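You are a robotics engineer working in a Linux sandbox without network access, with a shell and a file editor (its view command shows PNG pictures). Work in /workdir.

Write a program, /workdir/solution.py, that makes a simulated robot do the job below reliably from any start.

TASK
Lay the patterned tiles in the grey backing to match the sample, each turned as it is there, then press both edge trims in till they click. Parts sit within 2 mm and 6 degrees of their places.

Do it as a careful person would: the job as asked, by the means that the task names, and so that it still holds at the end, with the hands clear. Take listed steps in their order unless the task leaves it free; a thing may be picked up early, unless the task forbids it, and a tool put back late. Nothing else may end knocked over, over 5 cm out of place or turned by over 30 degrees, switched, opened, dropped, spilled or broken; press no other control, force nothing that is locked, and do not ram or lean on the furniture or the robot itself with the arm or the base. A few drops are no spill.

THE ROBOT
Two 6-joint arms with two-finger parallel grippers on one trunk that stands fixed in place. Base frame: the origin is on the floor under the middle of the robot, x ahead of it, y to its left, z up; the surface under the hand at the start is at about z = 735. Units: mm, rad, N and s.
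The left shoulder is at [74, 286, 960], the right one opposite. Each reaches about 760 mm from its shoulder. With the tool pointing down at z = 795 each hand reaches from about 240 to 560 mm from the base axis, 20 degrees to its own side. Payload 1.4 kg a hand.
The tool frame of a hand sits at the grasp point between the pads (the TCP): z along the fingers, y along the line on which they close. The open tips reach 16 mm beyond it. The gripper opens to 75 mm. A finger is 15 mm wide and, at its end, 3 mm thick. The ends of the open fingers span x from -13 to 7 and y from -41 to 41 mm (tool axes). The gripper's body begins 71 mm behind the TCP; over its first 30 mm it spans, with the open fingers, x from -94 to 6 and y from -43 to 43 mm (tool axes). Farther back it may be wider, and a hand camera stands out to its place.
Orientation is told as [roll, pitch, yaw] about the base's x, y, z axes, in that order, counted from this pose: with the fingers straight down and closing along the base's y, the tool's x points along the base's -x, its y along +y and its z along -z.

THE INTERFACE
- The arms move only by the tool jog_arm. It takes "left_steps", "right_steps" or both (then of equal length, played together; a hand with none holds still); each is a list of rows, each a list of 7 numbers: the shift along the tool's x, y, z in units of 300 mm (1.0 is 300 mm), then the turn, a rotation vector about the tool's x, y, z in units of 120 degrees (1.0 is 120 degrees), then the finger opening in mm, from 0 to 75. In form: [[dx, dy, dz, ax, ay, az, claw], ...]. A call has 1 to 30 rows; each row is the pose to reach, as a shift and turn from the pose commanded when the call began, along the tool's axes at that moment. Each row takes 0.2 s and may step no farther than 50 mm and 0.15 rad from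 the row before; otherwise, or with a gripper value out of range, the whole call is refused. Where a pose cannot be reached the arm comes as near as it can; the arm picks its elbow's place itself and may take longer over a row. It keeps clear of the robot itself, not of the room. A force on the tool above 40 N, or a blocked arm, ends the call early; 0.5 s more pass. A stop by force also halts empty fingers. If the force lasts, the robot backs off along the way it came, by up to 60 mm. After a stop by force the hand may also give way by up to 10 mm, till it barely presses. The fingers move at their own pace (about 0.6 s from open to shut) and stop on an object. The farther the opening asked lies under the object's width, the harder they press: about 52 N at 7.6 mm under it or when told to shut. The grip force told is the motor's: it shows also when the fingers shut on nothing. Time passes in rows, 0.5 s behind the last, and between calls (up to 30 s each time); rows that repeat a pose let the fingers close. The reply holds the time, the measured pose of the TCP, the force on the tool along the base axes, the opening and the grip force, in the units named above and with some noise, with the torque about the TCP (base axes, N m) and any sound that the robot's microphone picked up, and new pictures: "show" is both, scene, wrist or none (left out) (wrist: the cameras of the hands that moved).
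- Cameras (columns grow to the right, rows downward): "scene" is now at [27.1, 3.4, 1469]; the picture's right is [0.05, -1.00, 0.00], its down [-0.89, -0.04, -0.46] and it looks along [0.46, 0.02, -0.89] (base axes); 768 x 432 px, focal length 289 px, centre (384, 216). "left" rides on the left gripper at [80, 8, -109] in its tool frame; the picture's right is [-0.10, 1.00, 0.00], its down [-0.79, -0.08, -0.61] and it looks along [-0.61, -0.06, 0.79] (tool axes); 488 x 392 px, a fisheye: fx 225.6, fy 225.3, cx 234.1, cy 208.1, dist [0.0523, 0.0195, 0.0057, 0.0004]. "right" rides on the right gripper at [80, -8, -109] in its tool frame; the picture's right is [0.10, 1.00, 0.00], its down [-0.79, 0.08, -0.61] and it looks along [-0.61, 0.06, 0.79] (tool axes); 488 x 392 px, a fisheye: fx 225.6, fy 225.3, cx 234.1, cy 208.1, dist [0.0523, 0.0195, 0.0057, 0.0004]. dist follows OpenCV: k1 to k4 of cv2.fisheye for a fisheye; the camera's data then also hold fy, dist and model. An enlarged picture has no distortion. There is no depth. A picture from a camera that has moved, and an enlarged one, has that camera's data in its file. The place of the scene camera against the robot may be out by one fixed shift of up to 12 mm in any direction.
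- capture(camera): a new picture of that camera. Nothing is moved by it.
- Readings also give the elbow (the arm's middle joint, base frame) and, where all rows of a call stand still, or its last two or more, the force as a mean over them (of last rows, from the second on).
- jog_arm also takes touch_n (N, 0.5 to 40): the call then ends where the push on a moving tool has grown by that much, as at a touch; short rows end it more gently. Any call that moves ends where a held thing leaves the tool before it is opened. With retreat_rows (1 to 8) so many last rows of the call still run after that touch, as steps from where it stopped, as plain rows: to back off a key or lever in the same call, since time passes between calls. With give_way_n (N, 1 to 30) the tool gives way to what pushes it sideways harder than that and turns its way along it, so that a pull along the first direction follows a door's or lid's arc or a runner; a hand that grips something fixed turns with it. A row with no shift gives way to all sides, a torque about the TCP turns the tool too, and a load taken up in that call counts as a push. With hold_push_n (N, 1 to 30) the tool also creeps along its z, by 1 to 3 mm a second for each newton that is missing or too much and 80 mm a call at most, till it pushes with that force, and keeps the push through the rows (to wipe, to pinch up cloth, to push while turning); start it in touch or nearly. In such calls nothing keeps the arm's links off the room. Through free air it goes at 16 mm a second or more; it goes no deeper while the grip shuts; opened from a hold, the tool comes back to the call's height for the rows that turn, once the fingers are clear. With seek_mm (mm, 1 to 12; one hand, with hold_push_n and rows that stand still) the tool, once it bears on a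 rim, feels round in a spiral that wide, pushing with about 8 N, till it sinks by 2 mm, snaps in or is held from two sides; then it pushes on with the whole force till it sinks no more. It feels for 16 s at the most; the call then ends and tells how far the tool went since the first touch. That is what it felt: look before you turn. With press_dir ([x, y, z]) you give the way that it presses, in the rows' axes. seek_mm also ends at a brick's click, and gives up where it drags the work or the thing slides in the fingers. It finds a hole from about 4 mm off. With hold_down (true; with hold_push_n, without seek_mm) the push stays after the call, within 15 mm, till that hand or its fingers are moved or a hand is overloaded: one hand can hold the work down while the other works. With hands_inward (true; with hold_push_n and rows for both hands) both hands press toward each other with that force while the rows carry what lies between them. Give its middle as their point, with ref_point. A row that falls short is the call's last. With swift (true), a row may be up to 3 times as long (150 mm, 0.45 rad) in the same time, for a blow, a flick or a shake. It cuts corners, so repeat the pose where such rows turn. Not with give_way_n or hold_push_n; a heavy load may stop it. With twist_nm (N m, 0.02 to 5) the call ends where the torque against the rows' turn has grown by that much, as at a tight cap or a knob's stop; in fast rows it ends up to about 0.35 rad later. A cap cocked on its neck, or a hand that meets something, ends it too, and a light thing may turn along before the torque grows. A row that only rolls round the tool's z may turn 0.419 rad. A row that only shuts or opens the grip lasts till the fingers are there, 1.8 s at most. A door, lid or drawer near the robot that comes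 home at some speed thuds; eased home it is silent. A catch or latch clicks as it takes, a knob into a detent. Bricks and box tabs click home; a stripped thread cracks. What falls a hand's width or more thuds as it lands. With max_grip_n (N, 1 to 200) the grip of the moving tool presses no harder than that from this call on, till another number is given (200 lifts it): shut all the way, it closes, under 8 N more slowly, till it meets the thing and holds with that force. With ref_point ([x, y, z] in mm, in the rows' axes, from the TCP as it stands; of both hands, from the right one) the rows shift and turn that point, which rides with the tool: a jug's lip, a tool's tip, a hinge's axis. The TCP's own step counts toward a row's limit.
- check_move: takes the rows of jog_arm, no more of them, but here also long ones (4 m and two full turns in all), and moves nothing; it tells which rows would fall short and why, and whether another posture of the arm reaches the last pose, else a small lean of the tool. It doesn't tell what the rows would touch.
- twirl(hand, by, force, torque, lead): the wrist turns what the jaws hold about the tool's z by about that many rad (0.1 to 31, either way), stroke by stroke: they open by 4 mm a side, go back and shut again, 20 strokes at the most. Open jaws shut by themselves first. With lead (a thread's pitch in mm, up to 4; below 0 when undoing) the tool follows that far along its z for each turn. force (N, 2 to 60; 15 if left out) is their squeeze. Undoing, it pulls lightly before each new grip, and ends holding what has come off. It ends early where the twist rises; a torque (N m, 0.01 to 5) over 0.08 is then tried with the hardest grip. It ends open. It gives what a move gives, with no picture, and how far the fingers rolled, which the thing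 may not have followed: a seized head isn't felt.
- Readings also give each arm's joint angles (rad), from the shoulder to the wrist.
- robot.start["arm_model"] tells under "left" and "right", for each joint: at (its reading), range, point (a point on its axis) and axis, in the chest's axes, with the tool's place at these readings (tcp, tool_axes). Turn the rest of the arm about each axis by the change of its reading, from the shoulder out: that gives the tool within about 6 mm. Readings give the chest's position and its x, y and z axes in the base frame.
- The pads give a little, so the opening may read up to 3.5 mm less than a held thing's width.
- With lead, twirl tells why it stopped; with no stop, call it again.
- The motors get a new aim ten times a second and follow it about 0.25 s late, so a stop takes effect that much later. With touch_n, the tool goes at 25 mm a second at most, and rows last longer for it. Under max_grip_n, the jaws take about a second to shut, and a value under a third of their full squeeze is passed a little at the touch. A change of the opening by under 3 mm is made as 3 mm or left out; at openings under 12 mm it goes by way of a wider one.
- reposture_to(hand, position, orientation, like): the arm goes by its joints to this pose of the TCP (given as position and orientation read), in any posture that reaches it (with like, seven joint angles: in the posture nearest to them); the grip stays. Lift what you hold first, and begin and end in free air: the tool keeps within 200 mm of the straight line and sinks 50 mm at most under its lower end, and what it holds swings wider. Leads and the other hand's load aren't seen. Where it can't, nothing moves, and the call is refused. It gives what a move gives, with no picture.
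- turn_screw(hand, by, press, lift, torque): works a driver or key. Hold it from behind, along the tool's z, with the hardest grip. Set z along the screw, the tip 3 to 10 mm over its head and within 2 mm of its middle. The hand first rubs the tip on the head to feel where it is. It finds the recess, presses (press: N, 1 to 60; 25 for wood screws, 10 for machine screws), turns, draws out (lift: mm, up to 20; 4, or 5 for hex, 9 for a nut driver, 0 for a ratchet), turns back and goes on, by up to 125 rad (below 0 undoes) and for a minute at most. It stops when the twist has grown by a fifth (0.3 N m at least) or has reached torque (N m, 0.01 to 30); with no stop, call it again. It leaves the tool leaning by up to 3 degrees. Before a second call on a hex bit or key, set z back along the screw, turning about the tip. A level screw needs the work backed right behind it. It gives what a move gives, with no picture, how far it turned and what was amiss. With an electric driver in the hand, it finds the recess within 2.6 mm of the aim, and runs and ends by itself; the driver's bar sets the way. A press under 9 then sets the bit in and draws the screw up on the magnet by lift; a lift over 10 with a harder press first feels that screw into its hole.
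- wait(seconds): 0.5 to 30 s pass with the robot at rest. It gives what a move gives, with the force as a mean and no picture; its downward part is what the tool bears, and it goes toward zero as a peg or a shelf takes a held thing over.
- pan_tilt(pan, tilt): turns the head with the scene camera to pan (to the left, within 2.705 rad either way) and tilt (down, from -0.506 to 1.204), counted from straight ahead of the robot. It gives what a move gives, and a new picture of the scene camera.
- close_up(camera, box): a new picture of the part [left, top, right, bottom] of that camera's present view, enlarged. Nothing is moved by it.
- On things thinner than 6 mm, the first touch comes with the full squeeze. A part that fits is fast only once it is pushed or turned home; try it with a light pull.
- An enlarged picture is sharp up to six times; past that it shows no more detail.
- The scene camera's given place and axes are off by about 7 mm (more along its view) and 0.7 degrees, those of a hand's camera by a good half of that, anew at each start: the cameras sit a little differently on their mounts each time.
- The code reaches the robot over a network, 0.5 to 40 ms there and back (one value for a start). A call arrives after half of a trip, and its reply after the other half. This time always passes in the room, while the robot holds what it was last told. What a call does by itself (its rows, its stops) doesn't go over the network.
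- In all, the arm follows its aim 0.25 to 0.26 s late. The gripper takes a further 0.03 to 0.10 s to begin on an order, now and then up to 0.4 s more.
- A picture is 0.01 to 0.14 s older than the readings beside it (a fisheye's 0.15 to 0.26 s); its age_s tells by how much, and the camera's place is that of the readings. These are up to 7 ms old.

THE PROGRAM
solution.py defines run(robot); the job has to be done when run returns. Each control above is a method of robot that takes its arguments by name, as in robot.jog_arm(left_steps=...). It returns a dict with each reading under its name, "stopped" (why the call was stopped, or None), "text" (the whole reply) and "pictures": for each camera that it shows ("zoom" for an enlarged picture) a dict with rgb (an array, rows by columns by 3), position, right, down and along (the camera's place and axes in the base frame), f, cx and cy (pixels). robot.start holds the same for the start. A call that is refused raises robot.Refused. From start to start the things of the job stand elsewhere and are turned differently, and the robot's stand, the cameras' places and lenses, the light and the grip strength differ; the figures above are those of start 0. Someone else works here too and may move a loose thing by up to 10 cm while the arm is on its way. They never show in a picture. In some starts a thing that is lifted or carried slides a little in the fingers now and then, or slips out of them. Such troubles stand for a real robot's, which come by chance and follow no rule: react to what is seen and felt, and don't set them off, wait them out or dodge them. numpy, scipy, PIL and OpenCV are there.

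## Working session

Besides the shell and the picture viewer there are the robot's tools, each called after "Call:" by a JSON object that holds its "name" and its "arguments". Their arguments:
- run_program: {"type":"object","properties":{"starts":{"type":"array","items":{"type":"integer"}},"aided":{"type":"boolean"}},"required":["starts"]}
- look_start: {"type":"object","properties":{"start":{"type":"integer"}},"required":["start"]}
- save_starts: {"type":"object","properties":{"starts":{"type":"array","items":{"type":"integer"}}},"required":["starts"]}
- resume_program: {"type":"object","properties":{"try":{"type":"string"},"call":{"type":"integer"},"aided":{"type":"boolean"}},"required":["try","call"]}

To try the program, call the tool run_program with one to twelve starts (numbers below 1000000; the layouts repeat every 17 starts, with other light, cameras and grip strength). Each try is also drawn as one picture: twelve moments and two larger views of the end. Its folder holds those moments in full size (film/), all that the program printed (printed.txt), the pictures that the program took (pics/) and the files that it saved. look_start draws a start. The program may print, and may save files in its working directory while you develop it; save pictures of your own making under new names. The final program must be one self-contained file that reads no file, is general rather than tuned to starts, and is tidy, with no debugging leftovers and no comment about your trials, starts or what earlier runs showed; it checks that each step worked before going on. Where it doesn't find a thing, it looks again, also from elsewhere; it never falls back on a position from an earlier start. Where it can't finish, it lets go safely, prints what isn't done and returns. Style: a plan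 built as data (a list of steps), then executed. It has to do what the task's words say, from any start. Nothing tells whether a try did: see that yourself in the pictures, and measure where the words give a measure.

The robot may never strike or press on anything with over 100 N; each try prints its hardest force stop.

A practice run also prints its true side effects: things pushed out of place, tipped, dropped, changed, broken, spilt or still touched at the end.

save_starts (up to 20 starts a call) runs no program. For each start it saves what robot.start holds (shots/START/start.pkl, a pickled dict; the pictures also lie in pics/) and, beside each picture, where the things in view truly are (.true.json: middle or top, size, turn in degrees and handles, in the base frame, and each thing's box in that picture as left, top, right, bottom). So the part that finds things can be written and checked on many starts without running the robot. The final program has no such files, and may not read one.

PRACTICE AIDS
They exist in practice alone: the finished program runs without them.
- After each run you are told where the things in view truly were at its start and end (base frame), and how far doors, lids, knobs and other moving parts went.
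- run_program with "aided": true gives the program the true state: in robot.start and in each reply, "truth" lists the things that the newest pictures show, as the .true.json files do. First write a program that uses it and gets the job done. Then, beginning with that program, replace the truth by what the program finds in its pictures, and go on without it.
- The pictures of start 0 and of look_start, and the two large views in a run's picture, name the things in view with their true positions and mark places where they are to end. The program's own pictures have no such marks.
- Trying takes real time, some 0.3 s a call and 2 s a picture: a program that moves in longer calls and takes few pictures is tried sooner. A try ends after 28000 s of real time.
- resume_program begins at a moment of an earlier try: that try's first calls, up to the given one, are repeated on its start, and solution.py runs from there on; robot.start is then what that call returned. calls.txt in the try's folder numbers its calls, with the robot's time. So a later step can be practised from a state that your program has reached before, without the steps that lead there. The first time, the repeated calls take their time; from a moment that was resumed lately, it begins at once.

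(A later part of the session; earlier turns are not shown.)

```bash
cd /workdir; wc -l src/*; cat src/e_arm*
```

```text
   105 src/a_geometry.py
   170 src/b_shapes.py
   172 src/c_vision.py
    67 src/d_chain.py
   216 src/e_arm.py
   233 src/f_find.py
   355 src/g_scene.py
   687 src/h_job.py
    52 src/i_plan.py
  2057 total

# ---------------------------------------------------------------- arms

OPEN = 75.0
ROW_UNITS = np.repeat([300.0, 120 * DEG], 3)
TIPS_BOX = [130, 110, 340, 280]
JOINT_DOUBT, BASE_DOUBT = 0.05, (15.0, 15.0, 8.0, 0.003, 0.003, 0.05)
TRAIL = np.array([2.7, 6.0, 1.5, 2.5, 3.5, 4.5]) / 1000
READING_RATIO = 120.0
SIGHTING_DOUBT = np.repeat([1.2, 0.004], 3)
STAND_FRONT, STAND_TOP = 173.0, 890.0
HAND_CORNERS = np.r_[box((-7, 7), (-23, 23), (TIP,)), box((-80, 7), (-63, 63), (-64,)),
                     box((60, 88), (-25, 25), (-152,))]


class Trouble(Exception):
    """Something did not go as it should; the step may be tried again."""


class OutOfReach(Trouble):
    """An arm cannot get to a pose."""


class Arm:
    """One arm with its camera.  Its poses are true ones in the kit frame, as far as they are learnt."""

    def __init__(self, robot, side):
        self.robot, self.side, self.chain = robot, side, Chain(robot.start, side)
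        self.base, self.first_base, self.drift = np.eye(4), np.eye(4), np.zeros(6)
        self.offsets, self.sightings = np.zeros(6), []
        self.note(robot.start)
        self.aim, self.strain, self.opening, self.clicks = self.angles, np.zeros(6), OPEN, 0
        self.lens = Picture(robot.start["pictures"][side])
        self.mount = inv(self.chain.forward(self.angles)[0]) @ self.lens.told

    def note(self, reply):
        """Take in the readings; the tool's position refines the rounded joint angles."""
        angles = np.array(reply[self.side + "_joint angles"])[MOVING_JOINTS]
        frame, jacobian = self.chain.forward(angles)
        push = jacobian[:3]
        miss = np.array(reply[self.side + "_position"]) - frame[:3, 3]
        self.angles = angles + push.T @ np.linalg.solve(push @ push.T + READING_RATIO ** 2 * np.eye(3), miss)
        self.gap = reply[self.side + "_finger_gap"]
        self.force = np.array(reply[self.side + "_contact_force"])

    def posed(self, angles):
        return self.base @ self.chain.forward(angles + self.offsets)[0]

    def solve(self, frame):
        """The joint readings at which the tool truly has this pose."""
        return self.chain.inverse(inv(self.base) @ frame) - self.offsets

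    def room(self, frame):
        return self.chain.room(self.solve(frame))

    def intrusion(self, frame):
        """How far the hand would reach into the space that the robot keeps free before its stand."""
        corners = carry(self.chain.forward(self.solve(frame))[0], HAND_CORNERS)
        return (STAND_FRONT - corners[corners[:, 2] < STAND_TOP, 0]).max(initial=0.0)

    @property
    def tool(self):
        return self.posed(self.angles)

    @property
    def eye(self):
        return self.tool @ self.mount

    def look(self, zoom=None):
        """A new picture from the hand's camera, with the hand masked out."""
        reply = self.robot.close_up(camera=self.side, box=zoom) if zoom else self.robot.capture(camera=self.side)
        picture = Picture(next(iter(reply["pictures"].values())))
        picture.whole, picture.free = picture.free, picture.masked(inv(self.mount), hand_bodies(self.gap))
        return picture

    def look_at(self, point, radius):
        """An enlarged picture of what is within `radius` of a point."""
        point = carry(inv(self.eye), point)
        size = np.array(self.lens.free.shape[::-1])
        half = np.clip(self.lens.focal[0] * radius / norm(point), 40, 150)
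        centre = np.clip(self.lens.project(point), half + 1, size - half - 1)
        return self.look(np.round(np.r_[centre - half, centre + half]).astype(int).tolist())

    def find_fingers(self):
        """Learn where the camera sits on the hand from the outline of the open fingers."""
        picture, edges = self.look(TIPS_BOX), finger_edges(self.gap)
        shifts = lattice((10, 1), (10, 1), (17.5, 2.5)) @ self.mount[:3, :3].T
        start = picture.best_shift(inv(self.mount), edges, shifts, picture.whole)
        fit = picture.fit(start, edges, (3, 2, 1, 0.6), belief(8, 0.02), picture.whole)
        if fit.support > 0.78:
            self.mount = inv(fit.frame)
        return fit.support > 0.78

    def learn(self, fit, kit):
        """Improve the joints' offsets and the base's pose with one more sighting of the backing at `kit`."""
        seen = inv(self.mount @ fit.frame)
        lever = np.eye(6)
        lever[:3, 3:] = np.cross(np.eye(3), seen[:3, 3])
        lever, seen = np.kron(np.eye(2), kit[:3, :3]) @ lever, kit @ seen
        if not self.sightings:
            guess = seen @ inv(self.tool) @ self.base
            self.base = flat(0, 0, 0, heading(guess))
            self.base[:3, 3] = seen[:3, 3] - self.tool[:3, 3]
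            self.first_base = self.base
        spread = lever @ np.linalg.inv(fit.information + belief(50, 0.2)) @ lever.T + np.diag(SIGHTING_DOUBT ** 2)
        self.sightings.append((self.angles, seen, np.linalg.inv(spread)))
        prior = np.diag(np.r_[np.full(6, JOINT_DOUBT), BASE_DOUBT] ** -2.0)
        for _ in range(3):
            normal, pull = prior.copy(), -prior @ np.r_[self.offsets, self.drift]
            back = np.kron(np.eye(2), self.base[:3, :3].T)
            for angles, seen, weight in self.sightings:
                frame, jacobian = self.chain.forward(angles + self.offsets)
                rigid = np.eye(6)
                rigid[:3, 3:] = np.cross(frame[:3, 3], np.eye(3))
                jacobian = back.T @ np.c_[jacobian, rigid]
                frame = self.base @ frame
                miss = np.r_[seen[:3, 3] - frame[:3, 3], rotvec(seen[:3, :3] @ frame[:3, :3].T)]
                weight = weight / (1 + miss @ weight @ miss / 25) if len(self.sightings) > 2 else weight
                normal += jacobian.T @ weight @ jacobian
                pull += jacobian.T @ weight @ miss
            step = np.linalg.solve(normal, pull)
            self.offsets, self.drift = self.offsets + step[:6], self.drift + step[6:]
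            self.base = self.first_base @ twist(self.drift)

    def send(self, aims, opening=None, **options):
        """Aim the motors at these joint angles in turn."""
        self.opening = self.opening if opening is None else float(opening)
        frames = [self.chain.forward(self.aim)[0]]
        for angles in aims:
            last, frame = frames[-1], self.chain.forward(angles)[0]
            step = untwist(inv(last) @ frame)
            count = int(max(norm(step[:3]) / 45, norm(step[3:]) / 0.14)) + 1
            frames += [between(last, frame, (k + 1) / count) for k in range(count)]
        for first in range(0, len(frames) - 1, 30):
            steps = [untwist(inv(frames[first]) @ frame) / ROW_UNITS for frame in frames[first + 1:first + 31]]
            rows = [np.round(step, 7).tolist() + [self.opening] for step in steps]
            reply = self.robot.jog_arm(**{self.side + "_steps": rows}, **options)
            self.note(reply)
            self.clicks += any(line.startswith("heard") and ("snap" in line or "click" in line)
                               for line in reply["text"].splitlines())
            if reply["stopped"] or "out of reach" in reply["text"]:
                self.aim, self.strain = self.angles, np.zeros(6)
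                if reply["stopped"]:
                    raise Trouble(f"the {self.side} arm {reply['stopped']}")
                raise OutOfReach(f"the robot is in the way of its {self.side} arm")
        self.aim = aims[-1]

    def within_reach(self, frame):
        """The pose, drawn in level toward the shoulder as far as it has to be, if that helps."""
        inward = (carry(self.base, self.chain.points[0]) - frame[:3, 3]) * (1, 1, 0)
        for distance in range(0, 200, 4):
            nearer = pose(inward * distance / norm(inward)) @ frame
            if self.room(nearer) > 0.03:
                return nearer
        return frame

    def route(self, first, goal, pace):
        """Joint angles from the first ones to the goal's, with the tool on a straight line where it can be."""
        a, b = self.posed(first), self.posed(goal)
        count = max(norm(b[:3, 3] - a[:3, 3]) / pace, np.abs(goal - first).max() / min(0.13, pace / 150))
        count = int(1.3 * count) + 1
        stations = []
        for share in np.arange(1, count) / count:
            share = share * share * (3 - 2 * share)
            angles = first + share * (goal - first)
            frame = pose(a[:3, 3] + share * (b[:3, 3] - a[:3, 3]), self.posed(angles)[:3, :3])
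            frame = frame if self.room(frame) > 0 else self.within_reach(frame)
            stations.append(self.solve(frame) if self.room(frame) > 0 else angles)
        return stations + [goal]

    def edge(self, *frames, pace=4.0, rest=1, opening=None):
        """Shift the aim by what the tool lacks of these poses, and by as much as friction makes each joint trail."""
        goals = [self.solve(frame) for frame in frames]
        if min(map(self.chain.room, goals)) < -0.03:
            raise OutOfReach(f"the {self.side} arm does not reach that far")
        lead, last, aims = np.clip(self.aim - self.angles, -TRAIL, TRAIL), self.angles, []
        self.strain += self.aim - self.angles - lead
        self.aim = self.angles + lead
        for goal in goals:
            for angles in self.route(last, goal, pace):
                lead, last = np.clip(lead + 3 * (angles - last), -TRAIL, TRAIL), angles
                aims.append(angles + lead)
        self.send(aims + aims[-1:] * rest, opening)

    def move(self, *frames, pace=24.0, opening=None):
        """Go through free air, where nothing but friction and weight keeps the tool from its aim."""
        self.edge(*frames, pace=pace, rest=2, opening=opening)
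        self.aim, self.strain = self.angles + np.clip(self.aim - self.angles, -TRAIL, TRAIL), np.zeros(6)

    @property
    def lead(self):
        """How far the aim has run ahead of a tool that is held back."""
        return (self.posed(self.aim + self.strain) - self.tool)[:3, 3]

    def settle(self, frame, slack, most_lead=14):
        """Work against friction till the readings put the tool at this pose."""
        for attempt in range(6):
            miss = untwist(inv(self.tool) @ frame)
            if max(np.abs(miss[:3]).max(), 60 * norm(miss[3:])) < slack * (1 + attempt / 5):
                return
            self.edge(between(self.tool, frame, 0.85 if attempt else 1), pace=5)
            if norm(self.lead) > most_lead:
                raise Trouble(f"something holds the {self.side} hand back")

    def bear(self, frame, pace=6.0):
        """Aim at a pose that may lie beyond what the tool touches; the soft joints then press."""
        self.aim, self.strain = self.aim + self.strain, np.zeros(6)
        aims = self.route(self.aim, self.solve(frame), pace)
        self.send(aims + aims[-1:])

    def relax(self):
        self.bear(self.tool, pace=10)

    def grip(self, opening, squeeze=200):
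        """Work the fingers while the aim stays as it is."""
        self.send([self.aim] * 3, opening, max_grip_n=squeeze)
```

```bash
cd /workdir; cat src/g_scene.py
```

```text
# ---------------------------------------------------------------- what is known of the scene

SLOTS = (-SLOT_X, SLOT_X)
TRIM_RESTING = 15.5
BACKING_BODY = box((-BACKING_HALF[0], BACKING_HALF[0]), (-BACKING_HALF[1], BACKING_HALF[1]), (BOARD_Z, RIB_TOP))
SAMPLE_PIECES = [box((-95, 125), (y, y + 80), (-30, 8)) for y in range(-160, 160, 80)]


@dataclass(eq=False)
class Part:
    """A tile of some colour or a trim, with the pose of its upper face.

    A stray trim has left its first place and may be any way up; the fingers tell whether it is lying on its side.
    """
    kind: str
    frame: np.ndarray
    stray: bool = False
    lying: bool = False

    @property
    def half(self):
        return (trim_section(self.lying)[0], TRIM_HALF[1]) if self.kind == "trim" else (TILE_HALF, TILE_HALF)

    @property
    def bodies(self):
        return trim_pieces(*trim_section(self.lying)) if self.kind == "trim" else [TILE_BODY]

    def overlaps(self, other):
        if "trim" in (self.kind, other.kind):
            return self.kind == other.kind and same_line(other.frame, self.frame)
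        return norm((self.frame - other.frame)[:2, 3]) < 25

    def matches(self, other):
        turned = wrap(heading(self.frame) - heading(other.frame), np.pi if self.kind == "trim" else 2 * np.pi)
        return self.kind == other.kind and self.overlaps(other) and abs(turned) < 12 * DEG


class Scene:
    """The parts and their places.  Poses are in the frame that the backing had when it was first seen."""

    def __init__(self):
        self.kit, self.sample, self.wanted = np.eye(4), None, []
        self.loose, self.laid, self.doubtful, self.slotted = [], set(), set(), set()
        self.spots = [flat(-130, y, BOARD_Z + TILE_THICK) for y in range(-140, 141, 70)]

    def seat(self, cell):
        """Where a cell's tile belongs, in the backing's frame."""
        return spun(flat(*CELLS[cell], TILE_THICK), self.wanted[cell][1])

    def fitted(self):
        """The parts that lie in the backing, in its frame."""
        return ([Part(self.wanted[cell][0], self.seat(cell)) for cell in self.laid]
                + [Part("trim", flat(SLOTS[slot], 0, TRIM_RESTING)) for slot in self.slotted])

    def missing(self):
        """How many parts of each kind are still needed but not found."""
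        needed = [kind for cell, (kind, _) in enumerate(self.wanted) if cell not in self.laid]
        needed += ["trim"] * (len(SLOTS) - len(self.slotted))
        return Counter(needed) - Counter(part.kind for part in self.loose)

    def on_backing(self, frame, margin=0):
        return np.all(np.abs(carry(inv(self.kit), frame[:3, 3])[:2]) < np.add(BACKING_HALF, margin))

    def along_slot(self, frame):
        """The empty slot along which a trim at this pose lies, if any; grey on grey, it shows only roughly there."""
        local = inv(self.kit) @ frame
        slot, parallel = int(local[0, 3] > 0), abs(wrap(heading(local), np.pi)) < 10 * DEG
        past_tiles = self.on_backing(frame) and abs(local[0, 3]) > PITCH - 1
        return slot if past_tiles and parallel and slot not in self.slotted else None

    def resting(self, frame, lying=False):
        """A trim's pose if it rests at this place: along a slot, on the tiles or on the board."""
        if (slot := self.along_slot(frame)) is not None:
            y = carry(inv(self.kit), frame[:3, 3])[1]
            return self.kit @ pose((0, y, TRIM_RESTING)) @ mouth(slot, frame)
        floor = TILE_THICK if self.on_backing(frame) else BOARD_Z
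        return flat(*frame[:2, 3], floor + trim_section(lying)[1], heading(frame))

    def opening_for(self, trim):
        return 44.0 if self.along_slot(trim.frame) is not None else 31.0 if trim.lying else 25.0

    def marks(self):
        """Points in the backing's frame that do not look grey: on the patterns and in empty slots."""
        points = [carry(self.seat(cell), FACE[FACES[self.wanted[cell][0], 0] > 0]) for cell in self.laid]
        groove = lattice((1.5, 3), (132, 3), (0, 1))
        points += [groove + X * x for slot, x in enumerate(SLOTS) if slot not in self.slotted]
        return np.concatenate(points)

    def near_seat(self, cell, frame):
        """Whether a tile at this pose in the backing's frame is within a push of a cell's seat."""
        offset = inv(self.seat(cell)) @ frame
        return norm(offset[:2, 3]) < 12 and abs(heading(offset)) < 15 * DEG

    def known(self, part):
        """Whether a sighted part is one that is known to lie just so."""
        fitted = [Part(other.kind, self.kit @ other.frame) for other in self.fitted()]
        return any(part.matches(other) for other in self.loose + fitted)

    def note(self, part):
        """Take in a sighted part, in place of what was known to be there."""
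        self.loose = [other for other in self.loose if not part.overlaps(other)]
        if self.known(part):
            return
        for cell, (kind, _) in enumerate(self.wanted):
            if kind == part.kind and cell not in self.laid and self.near_seat(cell, inv(self.kit) @ part.frame):
                return self.fill(cell)
        self.loose.append(part)

    def fill(self, cell):
        """Count a cell as filled, by a tile that has yet to be looked at closely."""
        self.laid.add(cell)
        self.doubtful.add(cell)

    def sunk(self, points, but=None):
        """How deep the deepest of the points lies under the top of a known thing."""
        tops = [(part.frame, part.half) for part in self.loose if part is not but]
        tops += [(self.kit @ part.frame, part.half) for part in self.fitted()] + [(self.kit, BACKING_HALF)]
        depth = -np.inf
        for frame, half in tops:
            local = carry(inv(frame), points)
            over = np.all(np.abs(local[:, :2]) < np.add(half, 1), axis=1)
            depth = max(depth, -local[over, 2].min(initial=np.inf))
        return depth

    def free_spots(self):
        """Places on the board where a tile can be set down for a new grip."""
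        room = lattice((42, 7), (42, 7), (0, 1)) - Z * TILE_THICK
        return [spot for spot in self.spots if self.sunk(carry(spot, room)) < 0]

    def near_sample(self, points):
        if self.sample is None:
            return False
        local = carry(inv(self.sample), points)
        return np.any((np.abs(local[:, 0] - 15) < 115) & (np.abs(local[:, 1]) < 170) & (local[:, 2] < 14))


# ---------------------------------------------------------------- choosing grips

SIDES, OTHER = {"left": 1, "right": -1}, {"left": "right", "right": "left"}
LEANS = np.array([0, -10, -20, -30, -40, 10, 20]) * DEG
ROLLS = np.arange(-24, 31, 2) * DEG
TILE_DEPTH, TILE_OPENING = 4.0, 63.0
MEETINGS, HANDS_APART = lattice((50, 50), (75, 50), (30, 30)) - (50, 25, 0), 137.0
TRIM_TIP, TRIM_ROLL, TRIM_LEANS = 4 * DEG, 12 * DEG, (1, -1)
# How far over and under the place of a touch the aim has to go; the soft joints press only from far under it.
TOUCHING, PRESSING = (20,), (20, -105)
FINGER_ENDS = box((-3.9, 7), (0, 2.7), (TIP,))
SHUT_TIPS = np.concatenate([box((-3.9 - 0.9 * up, 7), (-2.7 - up / 5, 2.7 + up / 5), (TIP - up,)) for up in range(5)])
HAND_POINTS = np.r_[box((-94, 6), (-43, 43), (-71, -130)), box((70, 105), (-25, 25), (-95, -135))]

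# The arm that takes a part, and the tool's pose in the part's frame.
Grip = namedtuple("Grip", "side frame")
# A tile goes to its cell, or to a spot on the board where no one grip serves for the whole way.
TileMove = namedtuple("TileMove", "tile grip cell spot")
# The grip on a trim counts from `place`: its pose with y running toward the camera.
TrimMove = namedtuple("TrimMove", "trim place grip")
NO_WAY = -9999


def hand(x, y, z, yaw, pitch):
    """The tool's pose with the fingers' lowest point at this place; a pitch below 0 lowers the camera."""
    lowest = pose((5.4 * np.sign(pitch) - 1.5, 0, -TIP))
    return pose((x, y, z), turn(Z * yaw) @ DOWN @ turn(Y * pitch)) @ lowest


def finger_ends(tool, opening):
    return carry(tool, np.concatenate([(FINGER_ENDS + Y * opening / 2) * (1, side, 1) for side in (1, -1)]))


def square_grips(depth):
    return [Grip(side, hand(0, 0, -depth, quarter * QUARTER, pitch))
            for side in SIDES for quarter in range(4) for pitch in LEANS]


def trim_grip(trim, offset, pitch):
    """The tool's pose on a trim.  A stray one is taken so shallowly that its tongue can be told from its head."""
    return hand(0, offset, -7.0 if trim.lying else -5.5 if trim.stray else -8.5, -QUARTER, pitch)


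def turned_over(trim, face):
    """The pose of the trim's face at +x or -x in its own frame, with y running toward its other end."""
    half_width, height = trim_section(trim.lying)
    return spun(pose((face * half_width, 0, -height / 2), turn(Y * face * QUARTER)), 2)


def pusher(yaw, lean):
    """The tool's pose for a push along x with the shut fingertips, which then reach to x = 0 and down to z = 0."""
    rotation = turn(Z * yaw) @ DOWN @ turn(lean)
    tips = SHUT_TIPS @ rotation.T
    tips = tips[tips[:, 2] < tips[:, 2].min() + 3]
    return pose(-np.array([tips[:, 0].max(), tips[:, 1].mean(), tips[:, 2].min()]), rotation)


TILE_GRIPS, TOUCH_GRIPS = square_grips(TILE_DEPTH), square_grips(0)
PUSH_GRIPS = [Grip(side, pusher(yaw, lean)) for side in SIDES for yaw in (-QUARTER, QUARTER)
              for lean in np.r_[np.outer(LEANS, Y), np.outer(LEANS[1:5], X), np.outer(LEANS[1:5], -X)]]


def squared(in_hand):
    """A part's pose in the tool's frame once the pads have centred it and turned it square to them."""
    axis = in_hand[:3, np.argmax(np.abs(in_hand[1, :3]))]
    sine = np.cross(axis * np.sign(axis[1]), Y)
    return pose(in_hand[:3, 3] * (1, 0, 1), turn(sine / np.sinc(np.arcsin(norm(sine)) / np.pi)) @ in_hand[:3, :3])


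def away(frame):
    """1 if the frame's x points away from the robot, else -1."""
    return 1 if frame[0, 0] > 0 else -1


def mouth(slot, trim):
    """The middle of a slot's mouth in the backing's frame, facing the same way as a trim at this pose."""
    return spun(flat(SLOTS[slot], 0, 0), 1 - away(trim))


def beside(slot, trim):
    """A trim's pose in the backing's frame when it stands on the tiles next to a slot, facing as it does at `trim`."""
    return pose((-np.sign(SLOTS[slot]) * 30, 0, TILE_THICK + TRIM_HEIGHT)) @ mouth(slot, trim)


def entering(groove, lean, x, y, z, share=1.0):
    """A trim's pose with one lower corner of its tongue at this place in the slot, tipped toward that corner.

    `lean` is 1 or -1 and picks the corner.  x counts from the middle of the slot, away from the corner's side;
    y runs toward the end that the camera sees.
    """
    tipped = turn(-X * TRIM_TIP * share) @ turn(-Y * TRIM_ROLL * share * lean)
    return groove @ pose((x * lean, y, z), tipped) @ pose((TONGUE_HALF * lean, -TRIM_HALF[1], TRIM_HEIGHT))


class Planner:
    """Chooses the arm and the grip for each move, by what the arms reach with the least lean."""

    def __init__(self, arms, scene):
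        self.arms, self.scene, self.tried = arms, scene, Counter()

    def effort(self, side, tool, lifts=(30,)):
        """What it costs an arm to get to this pose, and to the same one raised by each of the lifts."""
        arm, room = self.arms[side], np.inf
        for lift in (0, *lifts):
            room = min(room, arm.room(raised(tool, lift)))
            if room < 0.05:
                return np.inf
        intrusion = arm.intrusion(raised(tool, min(0, *lifts)))
        if intrusion > 12 or self.scene.near_sample(carry(tool, HAND_POINTS)):
            return np.inf
        return 1.3 * (np.pi - tilt(tool)) ** 2 + 2 * max(0.0, 0.15 - room) + intrusion / 4

    def crowding(self, part, tool, opening):
        depth = self.scene.sunk(finger_ends(tool, opening), but=part)
        return max(0.0, depth + 1) / 2

    def hemmed_in(self, move):
        """Whether a trim is so close beside the backing that a finger would come down on the rim."""
        ends = finger_ends(move.place @ move.grip.frame, self.scene.opening_for(move.trim) + 4)
        return any(end[2] < 0 and self.scene.on_backing(pose(end)) for end in ends)

    def cheapest(self, topic, costs):
        """The index of the least cost; what was tried before in this step costs more."""
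        costs = [cost + 0.5 * self.tried[topic, index] for index, cost in enumerate(costs)]
        if not np.isfinite(min(costs, default=np.inf)):
            raise Trouble(f"no arm can reach to {topic}")
        index = int(np.argmin(costs))
        self.tried[topic, index] += 1
        return index

    def touch(self, topic, frame, grips, lifts, prefer):
        """The best of these grips for getting the fingertips to a frame."""
        costs = [self.effort(side, frame @ grip, lifts) + 0.1 * (side != prefer) for side, grip in grips]
        return grips[self.cheapest(topic, costs)]

    def tile_move(self, cell):
        """The next move toward filling this cell; a tile that has strayed onto the backing is cleared first."""
        scene, grips = self.scene, TILE_GRIPS
        tiles = [part for part in scene.loose if part.kind != "trim"]
        cells = [other for other in range(len(CELLS)) if other not in scene.laid]
        if scene.wanted[cell][0] not in [tile.kind for tile in tiles]:
            raise Trouble(f"no {scene.wanted[cell][0]} tile is to be found")
        places = [tile.frame for tile in tiles] + [scene.kit @ scene.seat(other) for other in cells]
        first_cell, first_spot = len(tiles), len(places)
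        places += [spun(spot, quarter) for spot in scene.free_spots() for quarter in range(4)]
        efforts = np.array([[self.effort(side, place @ grip) for side, grip in grips] for place in places])
        for row, tile in zip(efforts, tiles):
            row += [self.crowding(tile, tile.frame @ grip, TILE_OPENING) for _, grip in grips]
        moves = (efforts[:, None] + efforts).min(axis=2) + 1
        moves[:, :first_cell] = moves[first_cell:first_spot] = np.inf
        ways, before = dijkstra(moves, indices=range(first_cell), return_predecessors=True)
        unlike = np.array([[tile.kind != scene.wanted[other][0] for other in cells] for tile in tiles])
        costs = np.minimum(ways[:, first_cell:first_spot], 50) + 200 * unlike - 100 * np.equal(cells, cell)
        pairs = [pair for pair in zip(*linear_sum_assignment(costs)) if not unlike[pair]]
        source, column = max(pairs, key=lambda pair: (scene.on_backing(places[pair[0]]), cells[pair[1]] == cell))
        stop = first_cell + column
        while before[source, stop] not in (source, NO_WAY):
            stop = before[source, stop]
        grip = grips[self.cheapest("carry a tile", efforts[source] + efforts[stop])]
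        return TileMove(tiles[source], grip, cells[column], places[stop] if stop >= first_spot else None)

    def entry_costs(self, side, groove, grip):
        """The cost of tipping a held trim into its slot, for each way that it can lean."""
        return [self.effort(side, entering(groove, lean, 0, TRIM_HALF[1], 0) @ grip) for lean in TRIM_LEANS]

    def insertion_cost(self, side, slot, place, grip):
        """The cost of levelling, tipping in and pressing a trim that is taken at this pose."""
        groove = self.scene.kit @ mouth(slot, place)
        return (self.effort(side, self.scene.kit @ beside(slot, place) @ grip, (12,))
                + min(self.entry_costs(side, groove, grip))
                + self.effort(side, raised(groove, TRIM_RESTING) @ grip, PRESSING))

    def trim_lean(self, side, groove, grip):
        return TRIM_LEANS[self.cheapest("tip the trim into its slot", self.entry_costs(side, groove, grip))]

    def rolled(self, side, place, square):
        """The cost of a grip on a trim, and that grip, rolled about the trim as far as the arm's reach asks for."""
        tips = pose(Z * carry(square, Z * TIP)[2])
        grips = [pose(-Z * 5 * abs(roll)) @ tips @ pose(rotation=turn(-Y * roll * away(place))) @ inv(tips) @ square
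                 for roll in ROLLS]
        costs = [self.effort(side, place @ grip, (12,)) + 6 * abs(roll) for roll, grip in zip(ROLLS, grips)]
        return min(costs), grips[np.argmin(costs)]

    def trim_move(self, slot):
        """The trim for a slot and the grip on it: off its middle, so that the camera sees its near end."""
        scene, moves, costs = self.scene, [], []
        trims = sorted((part for part in scene.loose if part.kind == "trim"),
                       key=lambda trim: (not scene.on_backing(trim.frame), trim.frame[0, 3]))
        if not trims:
            raise Trouble("no trim is to be found")
        for trim, side, flip, offset, pitch in itertools.product(trims, SIDES, (0, 2), (45, 65), LEANS[:4]):
            place, square = spun(trim.frame, flip), trim_grip(trim, offset, pitch)
            if trim.lying:
                cost = 3 * (away(place) != SIDES[side]) - offset / 100
            else:
                cost = self.insertion_cost(side, slot, place, square) + offset / 100
            if np.isfinite(cost):
                effort, grip = self.rolled(side, place, square)
                moves.append(TrimMove(trim, place, Grip(side, grip)))
                crowding = self.crowding(trim, place @ grip, scene.opening_for(trim))
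                costs.append(cost + effort + crowding + 2 * trims.index(trim))
        return moves[self.cheapest("carry a trim", costs)]

    def meeting(self, side, in_hand, trim, face):
        """Where a held trim is rolled to offer a face to the other hand, the trim with that face up, and its grip."""
        turned, options, costs = turned_over(trim, face), [], []
        for (x, y, yaw), roll, pitch in itertools.product(MEETINGS, (35, 45, 55), (0, -20, -35)):
            place = spun(flat(x, y, 65, yaw * DEG), 1 - SIDES[side]) @ pose(rotation=turn(-Y * face * roll * DEG))
            place = self.scene.kit @ place
            taken = Part("trim", self.scene.resting(place @ turned, not trim.lying), True, not trim.lying)
            grip = trim_grip(taken, HANDS_APART - inv(in_hand)[1, 3], pitch * DEG)
            tool, levelling = place @ turned @ grip, self.scene.kit @ beside(0, taken.frame) @ grip
            options.append((place, taken, grip))
            costs.append(self.effort(side, place @ inv(in_hand), TOUCHING) + self.effort(OTHER[side], tool, TOUCHING)
                         + sum(self.effort(OTHER[side], frame) for frame in (tool @ pose(-Z * 45), levelling)) / 10
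                         + np.hypot(x, y / 2) / 200)
        return options[self.cheapest("hand over the trim", costs)]
```

```bash
cd /workdir; sed -n 1,400p src/h_job.py
```

```text
# ---------------------------------------------------------------- looking about

CLEAR = 32.0
PARKED = (230.0, 420.0, 985.0)
KIT_HEIGHT = 765.0
EASEL = pose((280, 0, 73), turn(-Y * 50 * DEG))

# Where the left hand goes to look: x, y, z of its fingertips, yaw and pitch in degrees.  The right one mirrors it.
FIRST_VIEWS = [(335, 80, 975), (420, 140, 975, 0, -20), (400, -20, 975, 0, -20), (300, 260, 975, -40)]
SAMPLE_VIEWS = [(10, 20, 190, 0, -50), (70, 20, 170, 0, -60), (40, 80, 170, -15, -50), (-40, 40, 220, 0, -45)]
SURVEY_VIEWS = [(-40, 60, 135), (-60, 50, 115, 40), (-40, 150, 95, -80), (0, 215, 135), (120, 90, 135, -75, -15)]
SEARCH_VIEWS = [(x, y, 135, yaw) for yaw in (-75, 0) for x in (-130, 10, 150) for y in (60, 290)]
CHECK_VIEWS = [(20, 20, 90), (0, 70, 80, -60), (-20, 40, 110, 30)]


def view(side, x, y, z, yaw=0, pitch=0):
    return hand(x, y * SIDES[side], z, yaw * SIDES[side] * DEG, pitch * DEG)


# The arm that missed or lost a part, and the pose that the part last had.
Loss = namedtuple("Loss", "side frame")
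TILE_HOLDS, TRIM_HOLDS = {"edges": (46.5, 53)}, {"tongue": (3, 8), "head": (8, 15), "flanks": (15, 24)}


@dataclass
class Load:
    """What an arm carries: the part as it lay, its pose in the tool's frame, and the move that it is on."""
    arm: Arm
    part: Part
    in_hand: np.ndarray
    move: tuple

    @property
    def frame(self):
        return self.arm.tool @ self.in_hand

    @property
    def depth(self):
        """How far the fingertips reach below the part's upper face."""
        return -finger_ends(inv(self.in_hand), self.arm.gap)[:, 2].min()

    @property
    def hold(self):
        """What of the part is between the fingers, going by their gap; None if they are empty."""
        holds = TRIM_HOLDS if self.part.kind == "trim" else TILE_HOLDS
        return next((name for name, (least, most) in holds.items() if least <= self.arm.gap < most), None)


class Lookout:
    """Takes the arms about, one at a time, and keeps the scene up to date with their cameras."""

    def __init__(self, robot):
        self.arms = {side: Arm(robot, side) for side in SIDES}
        self.scene = Scene()
        self.planner = Planner(self.arms, self.scene)
        self.out, self.load, self.lost = list(SIDES), None, None

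    def travel(self, arm, goal, height=CLEAR, opening=None, pace=24):
        """Rise, cross over all that is on the board, and come down at the goal."""
        rise, over = (raised(frame, max(0.0, height + TIP - frame[2, 3])) for frame in (arm.tool, goal))
        if rise[2, 3] > arm.tool[2, 3] + 3:
            arm.move(arm.within_reach(rise), pace=min(12, pace))
        arm.move(*([arm.within_reach(over)] if over[2, 3] > goal[2, 3] + 3 else []), goal, pace=pace, opening=opening)

    def park(self, side):
        arm = self.arms[side]
        self.travel(arm, arm.base @ view(side, *PARKED), 60, OPEN)
        self.out.remove(side)

    def use(self, side):
        """This arm, with the other one out of its way."""
        for other in set(self.out) - {side}:
            self.park(other)
        self.out = [side]
        return self.arms[side]

    def visit(self, side, frame):
        """Take a hand to a viewpoint, or as near to it as it reaches; None where it cannot go."""
        arm = self.arms[side]
        frame = arm.within_reach(frame)
        if arm.room(frame) < 0 or self.scene.near_sample(carry(frame, HAND_POINTS)):
            return None
        self.use(side)
        try:
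            self.travel(arm, frame, 60, OPEN)
        except OutOfReach:
            return None
        return arm

    def unhidden(self, arm, picture):
        """The picture's mask without the loose parts on the backing, the load and the other hand."""
        things = [(part.frame, part.bodies) for part in self.scene.loose if self.scene.on_backing(part.frame, 30)]
        things += [(self.load.frame, self.load.part.bodies)] if self.load else []
        things += [(self.arms[side].tool, hand_bodies(self.arms[side].gap)) for side in self.out if side != arm.side]
        free = picture.free
        for frame, bodies in things:
            free = picture.masked(inv(arm.eye) @ frame, bodies, 3, free)
        return free

    def glimpse_backing(self, arm, picture, guess):
        """The backing's fit, if it is about at the guess."""
        fit = fit_backing(picture, inv(arm.eye) @ guess, self.scene.fitted(), self.unhidden(arm, picture))
        return fit if fit.support > 0.72 and fit.count > 100 else None

    def see_backing(self, arm, guess):
        fit = self.glimpse_backing(arm, arm.look(), guess)
        if fit is None:
            raise Trouble("the backing is not where it was")
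        return arm.eye @ fit.frame

    def track_backing(self, arm, picture):
        """Where this arm finds the backing, wherever it has got to; the sighting also teaches the arm."""
        scene = self.scene
        fit = self.glimpse_backing(arm, picture, scene.kit)
        if fit is None:
            fit = search_backing(picture, inv(scene.kit) @ arm.eye, (-210, 210), (-290, 290),
                                 np.arange(-30, 31, 3) * DEG, scene.fitted(), self.unhidden(arm, picture))
        if fit is None:
            return None
        seen = arm.eye @ fit.frame
        shift = untwist(inv(scene.kit) @ seen)
        if len(arm.sightings) > 3 and (norm(shift[:2]) > 15 or abs(shift[5]) > 3 * DEG):
            scene.kit = flat(*seen[:2, 3], 0, heading(seen))
        else:
            arm.learn(fit, scene.kit)
        return arm.eye @ fit.frame

    def find_backing(self, arm):
        kit = self.track_backing(arm, arm.look())
        if kit is None:
            raise Trouble("the backing is not to be seen from here")
        return kit

    def scan(self, arm):
        """Note the loose parts that this hand's camera shows."""
        scene, picture = self.scene, arm.look()
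        kit = self.track_backing(arm, picture)
        eye = arm.eye if kit is None else scene.kit @ inv(kit) @ arm.eye
        missing, plane = scene.missing(), inv(eye)
        ranges = [np.clip(eye[axis, 3] + np.array([-330, 330]), -half, half) for axis, half in enumerate((290, 490))]
        free = picture.masked(plane @ scene.sample, SAMPLE_PIECES)
        if set(missing) - {"trim"}:
            for kind, frame, sure in search_tiles(picture, plane, *ranges, free):
                if self.lost and kind in missing and not scene.known(Part(kind, eye @ frame)):
                    seen = self.see_tile(arm, kind, arm.eye @ frame, 12)
                    frame, sure = (frame, False) if seen is None else (inv(arm.eye) @ seen, True)
                elif tilt(eye @ frame) > 20 * DEG:
                    continue
                if sure and -32 < (eye @ frame)[2, 3] < 30 and norm(frame[:3, 3]) < 420:
                    scene.note(Part(kind, eye @ frame))
        if "trim" in missing and self.lost:
            if (frame := self.spot_trim(picture, plane, Part("trim", self.lost.frame), (60, 100))) is not None:
                scene.note(Part("trim", frame, stray=True))
        if "trim" in scene.missing():
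            free = picture.masked(plane @ scene.kit, [BACKING_BODY], 0, free)
            for frame in search_trims(picture, plane @ pose(Z * (BOARD_Z + TRIM_HEIGHT)), *ranges, free):
                scene.note(Part("trim", eye @ frame, stray=self.lost is not None))

    def spot_trim(self, picture, plane, trim, spread):
        """Where a stray trim is; `plane` is the scene's pose in the camera's frame."""
        scene, kit = self.scene, plane @ self.scene.kit
        guess = inv(scene.kit) @ scene.resting(trim.frame, trim.lying)
        board = carry(flat(*guess[:2, 3], BOARD_Z, heading(guess)), lattice((spread[0] + 45, 1), (240, 4), (0, 1)))
        free = picture.masked(plane @ scene.sample, SAMPLE_PIECES, 3, picture.masked(kit, [BACKING_BODY], 2))
        for other in set(scene.loose) - {trim}:
            free = picture.masked(plane @ other.frame, other.bodies, 2, free)
        board = board[picture.in_view(kit, board, free) & (board[:, 0] > BOARD_FRONT + 3)]
        frame = fit_fallen_trim(picture, kit, np.r_[scene.marks(), board], guess, spread)
        return None if frame is None else scene.resting(scene.kit @ frame, trim.lying)

    def search(self):
        """Look for the parts that are missing: first where one was lost, then all over the board."""
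        views = [(side, view(side, *place)) for side in SIDES for place in SEARCH_VIEWS]
        if self.lost:
            side, (x, y) = self.lost.side, self.lost.frame[:2, 3]
            views[:0] = [(side, view(side, x, y * SIDES[side], 120, yaw)) for yaw in (-75, 0, 40)]
        for side, frame in views:
            if not self.scene.missing():
                self.lost = None
                break
            if arm := self.visit(side, frame):
                self.scan(arm)

    def miss(self, arm, part, why):
        """Strike a part that is not where it was thought to be."""
        self.scene.loose = [other for other in self.scene.loose if other is not part]
        self.lost = Loss(arm.side, part.frame)
        raise Trouble(why)

    def see_tile(self, arm, kind, guess, spread):
        """A tile's pose from an enlarged picture; None if it is not within `spread` of the guess."""
        picture = arm.look_at(guess[:3, 3], 42 + spread)
        fit = refit_tile(picture, kind, inv(arm.eye) @ guess, inv(arm.eye) @ levelled(guess), spread)
        known = fit.support > 0.9 or fit.support > 0.7 and shows(picture, kind, fit.frame, 0.25)
        return arm.eye @ fit.frame if known else None

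    def see_trim(self, arm, trim, spread):
        """Note where a trim is, and return its pose as this arm finds it; None if it is not within `spread`."""
        scene, picture = self.scene, arm.look()
        kit = self.track_backing(arm, picture)
        board = np.eye(4) if kit is None else kit @ inv(scene.kit)
        plane = inv(arm.eye) @ board
        if scene.along_slot(trim.frame) is not None:
            frame = trim.frame
        elif trim.stray:
            frame = self.spot_trim(picture, plane, trim, spread)
        else:
            fit = fit_trim(picture, plane @ trim.frame, spread)
            frame = scene.resting(inv(plane) @ fit.frame) if shows_trim(picture, fit) else None
        if frame is None:
            return None
        trim.frame = frame
        return board @ frame

    def locate(self, side):
        """Find the fingers and the backing with one hand's camera."""
        arm = self.arms[side]
        for height, place in itertools.product((0, -40, 40), FIRST_VIEWS):
            if self.visit(side, arm.base @ view(side, *place)) and arm.find_fingers():
                eye = raised(inv(arm.base) @ arm.eye, -KIT_HEIGHT - height)
                if fit := search_backing(arm.look(), eye, (150, 750), (-400, 500), np.arange(-90, 90, 3) * DEG):
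                    return arm.learn(fit, self.scene.kit)
        raise Trouble(f"the {side} camera does not find the backing")

    def read_sample(self, side):
        """Read each tile's colour and turn off the sample."""
        for place in SAMPLE_VIEWS:
            if arm := self.visit(side, self.scene.kit @ view(side, *place)):
                picture = arm.look()
                frame = search_sample(picture, inv(arm.eye) @ self.scene.kit @ EASEL)
                faces = [] if frame is None else [read_face(picture, frame @ flat(x, y, 0)) for x, y in CELLS]
                if faces and min(score for _, _, score in faces) > 0.75:
                    self.scene.sample, self.scene.wanted = arm.eye @ frame, [face[:2] for face in faces]
                    return
        raise Trouble("the sample cannot be read")

    def survey(self, side):
        """Look at the backing and the parts from several sides, which also shows how the arm is out of true."""
        for place in SURVEY_VIEWS:
            if arm := self.visit(side, self.scene.kit @ view(side, *place)):
                self.scan(arm)
        if len(self.arms[side].sightings) < 4:
            raise Trouble(f"the {side} camera has seen too little of the backing")

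    def find_parts(self):
        self.search()
        if missing := self.scene.missing():
            raise Trouble("not found: " + ", ".join(missing.elements()))


# ---------------------------------------------------------------- the work

TILE_CORNERS = lattice((TILE_HALF, 2 * TILE_HALF), (TILE_HALF, 2 * TILE_HALF), (0, 1))
FIRM_PUSH, HARDEST_PUSH = 27.0, 34.0


def dip(corner):
    """The next aim for the tongue's near corner: down, or sideways while the tongue rests on the slot's edge."""
    x, _, z = corner
    if x > -2.4 and z < 0.2:
        return -4.2, 132.5, z - 0.6, 1.0
    return -3.4 if z < 1.5 else -2.3, 132.5, max(z - 3.2, -4.5), 1.0


# A trim's way into its slot.  Given the tongue's near corner, `aim` tells where that corner goes next and how
# much of the lean is left; given that corner, the tongue under the grip and the far corner, `done` tells when to go on.
Stage = namedtuple("Stage", "aim done")
OVER_SLOT = np.array([-1.5, 132.0, 4.0])
ENTRY = [
    Stage(dip, lambda near, held, far: near[2] < -2.8),
    Stage(lambda near: (-3.2, 137.5, -4.5, 0.55), lambda near, held, far: near[1] > 133.8),
    Stage(lambda near: (-3.2, 137.0, -6.0, 0.25), lambda near, held, far: far[2] < 2.5),
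    Stage(lambda near: (-3.2, 136.5, -8.5, 0.0), lambda near, held, far: held[2] < -3.5 and far[2] < -2.5),
]


def corner_misses(frame, goal):
    """How far the corners of a tile's top are from where they would be at the goal, along the goal's axes."""
    return carry(inv(goal) @ frame, TILE_CORNERS) - TILE_CORNERS


def seated(picture, kind, seat):
    """Whether the picture shows a tile of this kind at its seat, turned the right way."""
    fit = picture.fit(seat, TILE_FINE[kind], (3, 2, 1.2), belief((3, 3, 0.3), (0.005, 0.005, 0.1)))
    return fit.support > 0.7 and shows(picture, kind, seat, 0.4) and np.abs(corner_misses(fit.frame, seat)).max() < 2


def push_line(seat, lying):
    """Where the fingertips start and end their push on the highest side of a tile that rides on a rib."""
    lines = []
    for frame in (spun(seat, quarter) for quarter in range(4)):
        corners = sorted(carry(inv(frame) @ lying, TILE_CORNERS), key=lambda corner: corner[0])[:2]
        (x_a, _, z_a), (x_b, _, z_b) = sorted(corners, key=lambda corner: corner[1])
        y = np.clip(6 * (x_a - x_b), -14, 14)
        start, end = (frame @ pose((x, y, 1)) for x in (min(x_a, x_b) - 4.5, 1.2 - TILE_HALF))
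        lines.append((z_a + z_b - (x_a + x_b) / 2, start, end))
    return max(lines, key=lambda line: line[0])[1:]


class Job(Lookout):
    """The steps that handle the parts."""

    def close_on(self, arm, part, frame, move, opening, squeeze):
        """Shut the fingers on a part that this arm has seen at `frame`, and lift it."""
        arm.grip(opening, squeeze)
        load = Load(arm, part, squared(inv(arm.tool) @ frame), move)
        if load.hold is None and part.kind == "trim" and not part.lying:
            part.frame, part.stray, part.lying = self.scene.resting(part.frame, True), True, True
            raise Trouble("the trim is not standing")
        if load.hold is None:
            self.miss(arm, part, f"the fingers did not get hold of the {part.kind} part")
        if part.kind == "trim":
            assumed, part.lying = trim_section(part.lying)[1], load.hold == "flanks"
            load.in_hand = load.in_hand @ pose(Z * max(0.0, trim_section(part.lying)[1] - assumed))
        self.scene.loose.remove(part)
        self.load = load
        arm.move(arm.within_reach(raised(arm.tool, 35)), pace=7)

    def let_go(self, opening):
        arm, self.load = self.load.arm, None
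        arm.grip(opening)

    def take_tile(self, move):
        tile, (side, grip) = move.tile, move.grip
        arm, frame = self.use(side), levelled(tile.frame) if tilt(tile.frame) < 6 * DEG else tile.frame
        self.travel(arm, raised(frame @ grip, 28), opening=TILE_OPENING)
        for height, spread in ((28, 16), (10, 6), (0, 4), (0, 3), (0, 3), (0, 3)):
            if height < 28:
                arm.move(raised(frame @ grip, height), pace=7)
                arm.settle(raised(frame @ grip, height), 0.6 + height / 8)
            frame = self.see_tile(arm, tile.kind, frame, spread)
            if frame is None:
                self.miss(arm, tile, f"the {tile.kind} tile is not where it was")
            error = untwist(inv(frame @ grip) @ arm.tool)
            if norm(error[3:]) > 15 * DEG:
                tile.frame = frame
                raise Trouble(f"the {tile.kind} tile does not lie as it seemed to")
            if norm(error[:2]) < 2 and abs(error[2]) < 0.8 and norm(error[3:]) < 1.5 * DEG:
                return self.close_on(arm, tile, frame, move, 40, 25)
        raise Trouble(f"the fingers do not get round the {tile.kind} tile")

    def see_held_tile(self):
        """Measure how the tile lies between the fingers."""
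        load, arm = self.load, self.load.arm
        guess = squared(load.in_hand)
        picture = arm.look_at(carry(arm.tool, guess[:3, 3]), 48)
        fit = fit_held_tile(picture, load.part.kind, inv(arm.mount) @ guess, np.argmax(np.abs(guess[1, :3])))
        if fit.support < 0.6:
            raise Trouble("the tile is not to be seen between the fingers")
        load.in_hand = arm.mount @ fit.frame

    def put_tile(self, cell):
        """Hold the tile just over its cell, with the fingertips above its neighbours, and let it drop in."""
        load, arm, seat = self.load, self.load.arm, self.scene.seat(cell)
        self.travel(arm, raised(self.scene.kit @ seat, 22) @ inv(load.in_hand))
        self.see_held_tile()
        kit = self.find_backing(arm)
        if norm((kit @ seat - load.frame)[:2, 3]) > 12:
            self.travel(arm, raised(kit @ seat, 22) @ inv(load.in_hand))
            kit = self.find_backing(arm)
        for attempt in range(7):
            goal = raised(seat, max(RIB_TOP + 0.8, load.depth + 1.5))
            if attempt == 0:
                arm.move(raised(kit @ goal, 1.5) @ inv(load.in_hand), pace=6)
            arm.settle(kit @ goal @ inv(load.in_hand), 0.45)
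            self.see_held_tile()
            kit = self.see_backing(arm, kit)
            misses = np.abs(corner_misses(load.frame, kit @ goal))
            if misses[:, :2].max() < 0.75 + 0.08 * attempt and misses[:, 2].max() < 1.5:
                break
        else:
            raise Trouble("the tile does not come to rest over its cell")
        self.let_go(57)
        self.scene.fill(cell)
        arm.move(raised(arm.tool, 18), pace=7)
        arm.grip(OPEN)
        self.inspect(arm, cell)

    def inspect(self, arm, cell):
        """Look closely at a cell's tile: the doubt about it ends if it lies flat there, else it gets a push."""
        scene, seat, kind = self.scene, self.scene.seat(cell), self.scene.wanted[cell][0]
        kit = self.find_backing(arm)
        frame = self.see_tile(arm, kind, kit @ seat, 9)
        if frame is None or not scene.near_seat(cell, inv(kit) @ frame):
            scene.laid.remove(cell)
            scene.doubtful.remove(cell)
            self.miss(arm, Part(kind, kit @ seat), f"the {kind} tile is not in its cell")
        misses = corner_misses(frame, kit @ seat)
        if np.abs(misses[:, :2]).max() < 1.8 and misses[:, 2].max() < 2.2:
            scene.doubtful.remove(cell)
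        else:
            self.shove(f"push tile {cell + 1}", *push_line(flat(*CELLS[cell], TILE_THICK), inv(kit) @ frame))

    def reach_for(self, topic, frame, grips, opening, lifts=TOUCHING):
        """Bring the fingertips over a pose in the backing's frame; the arm and the grip that do it."""
        side, grip = self.planner.touch(topic, self.scene.kit @ frame, grips, lifts, self.out[0])
        arm = self.use(side)
        self.travel(arm, raised(self.scene.kit @ frame @ grip, 20), opening=opening)
```

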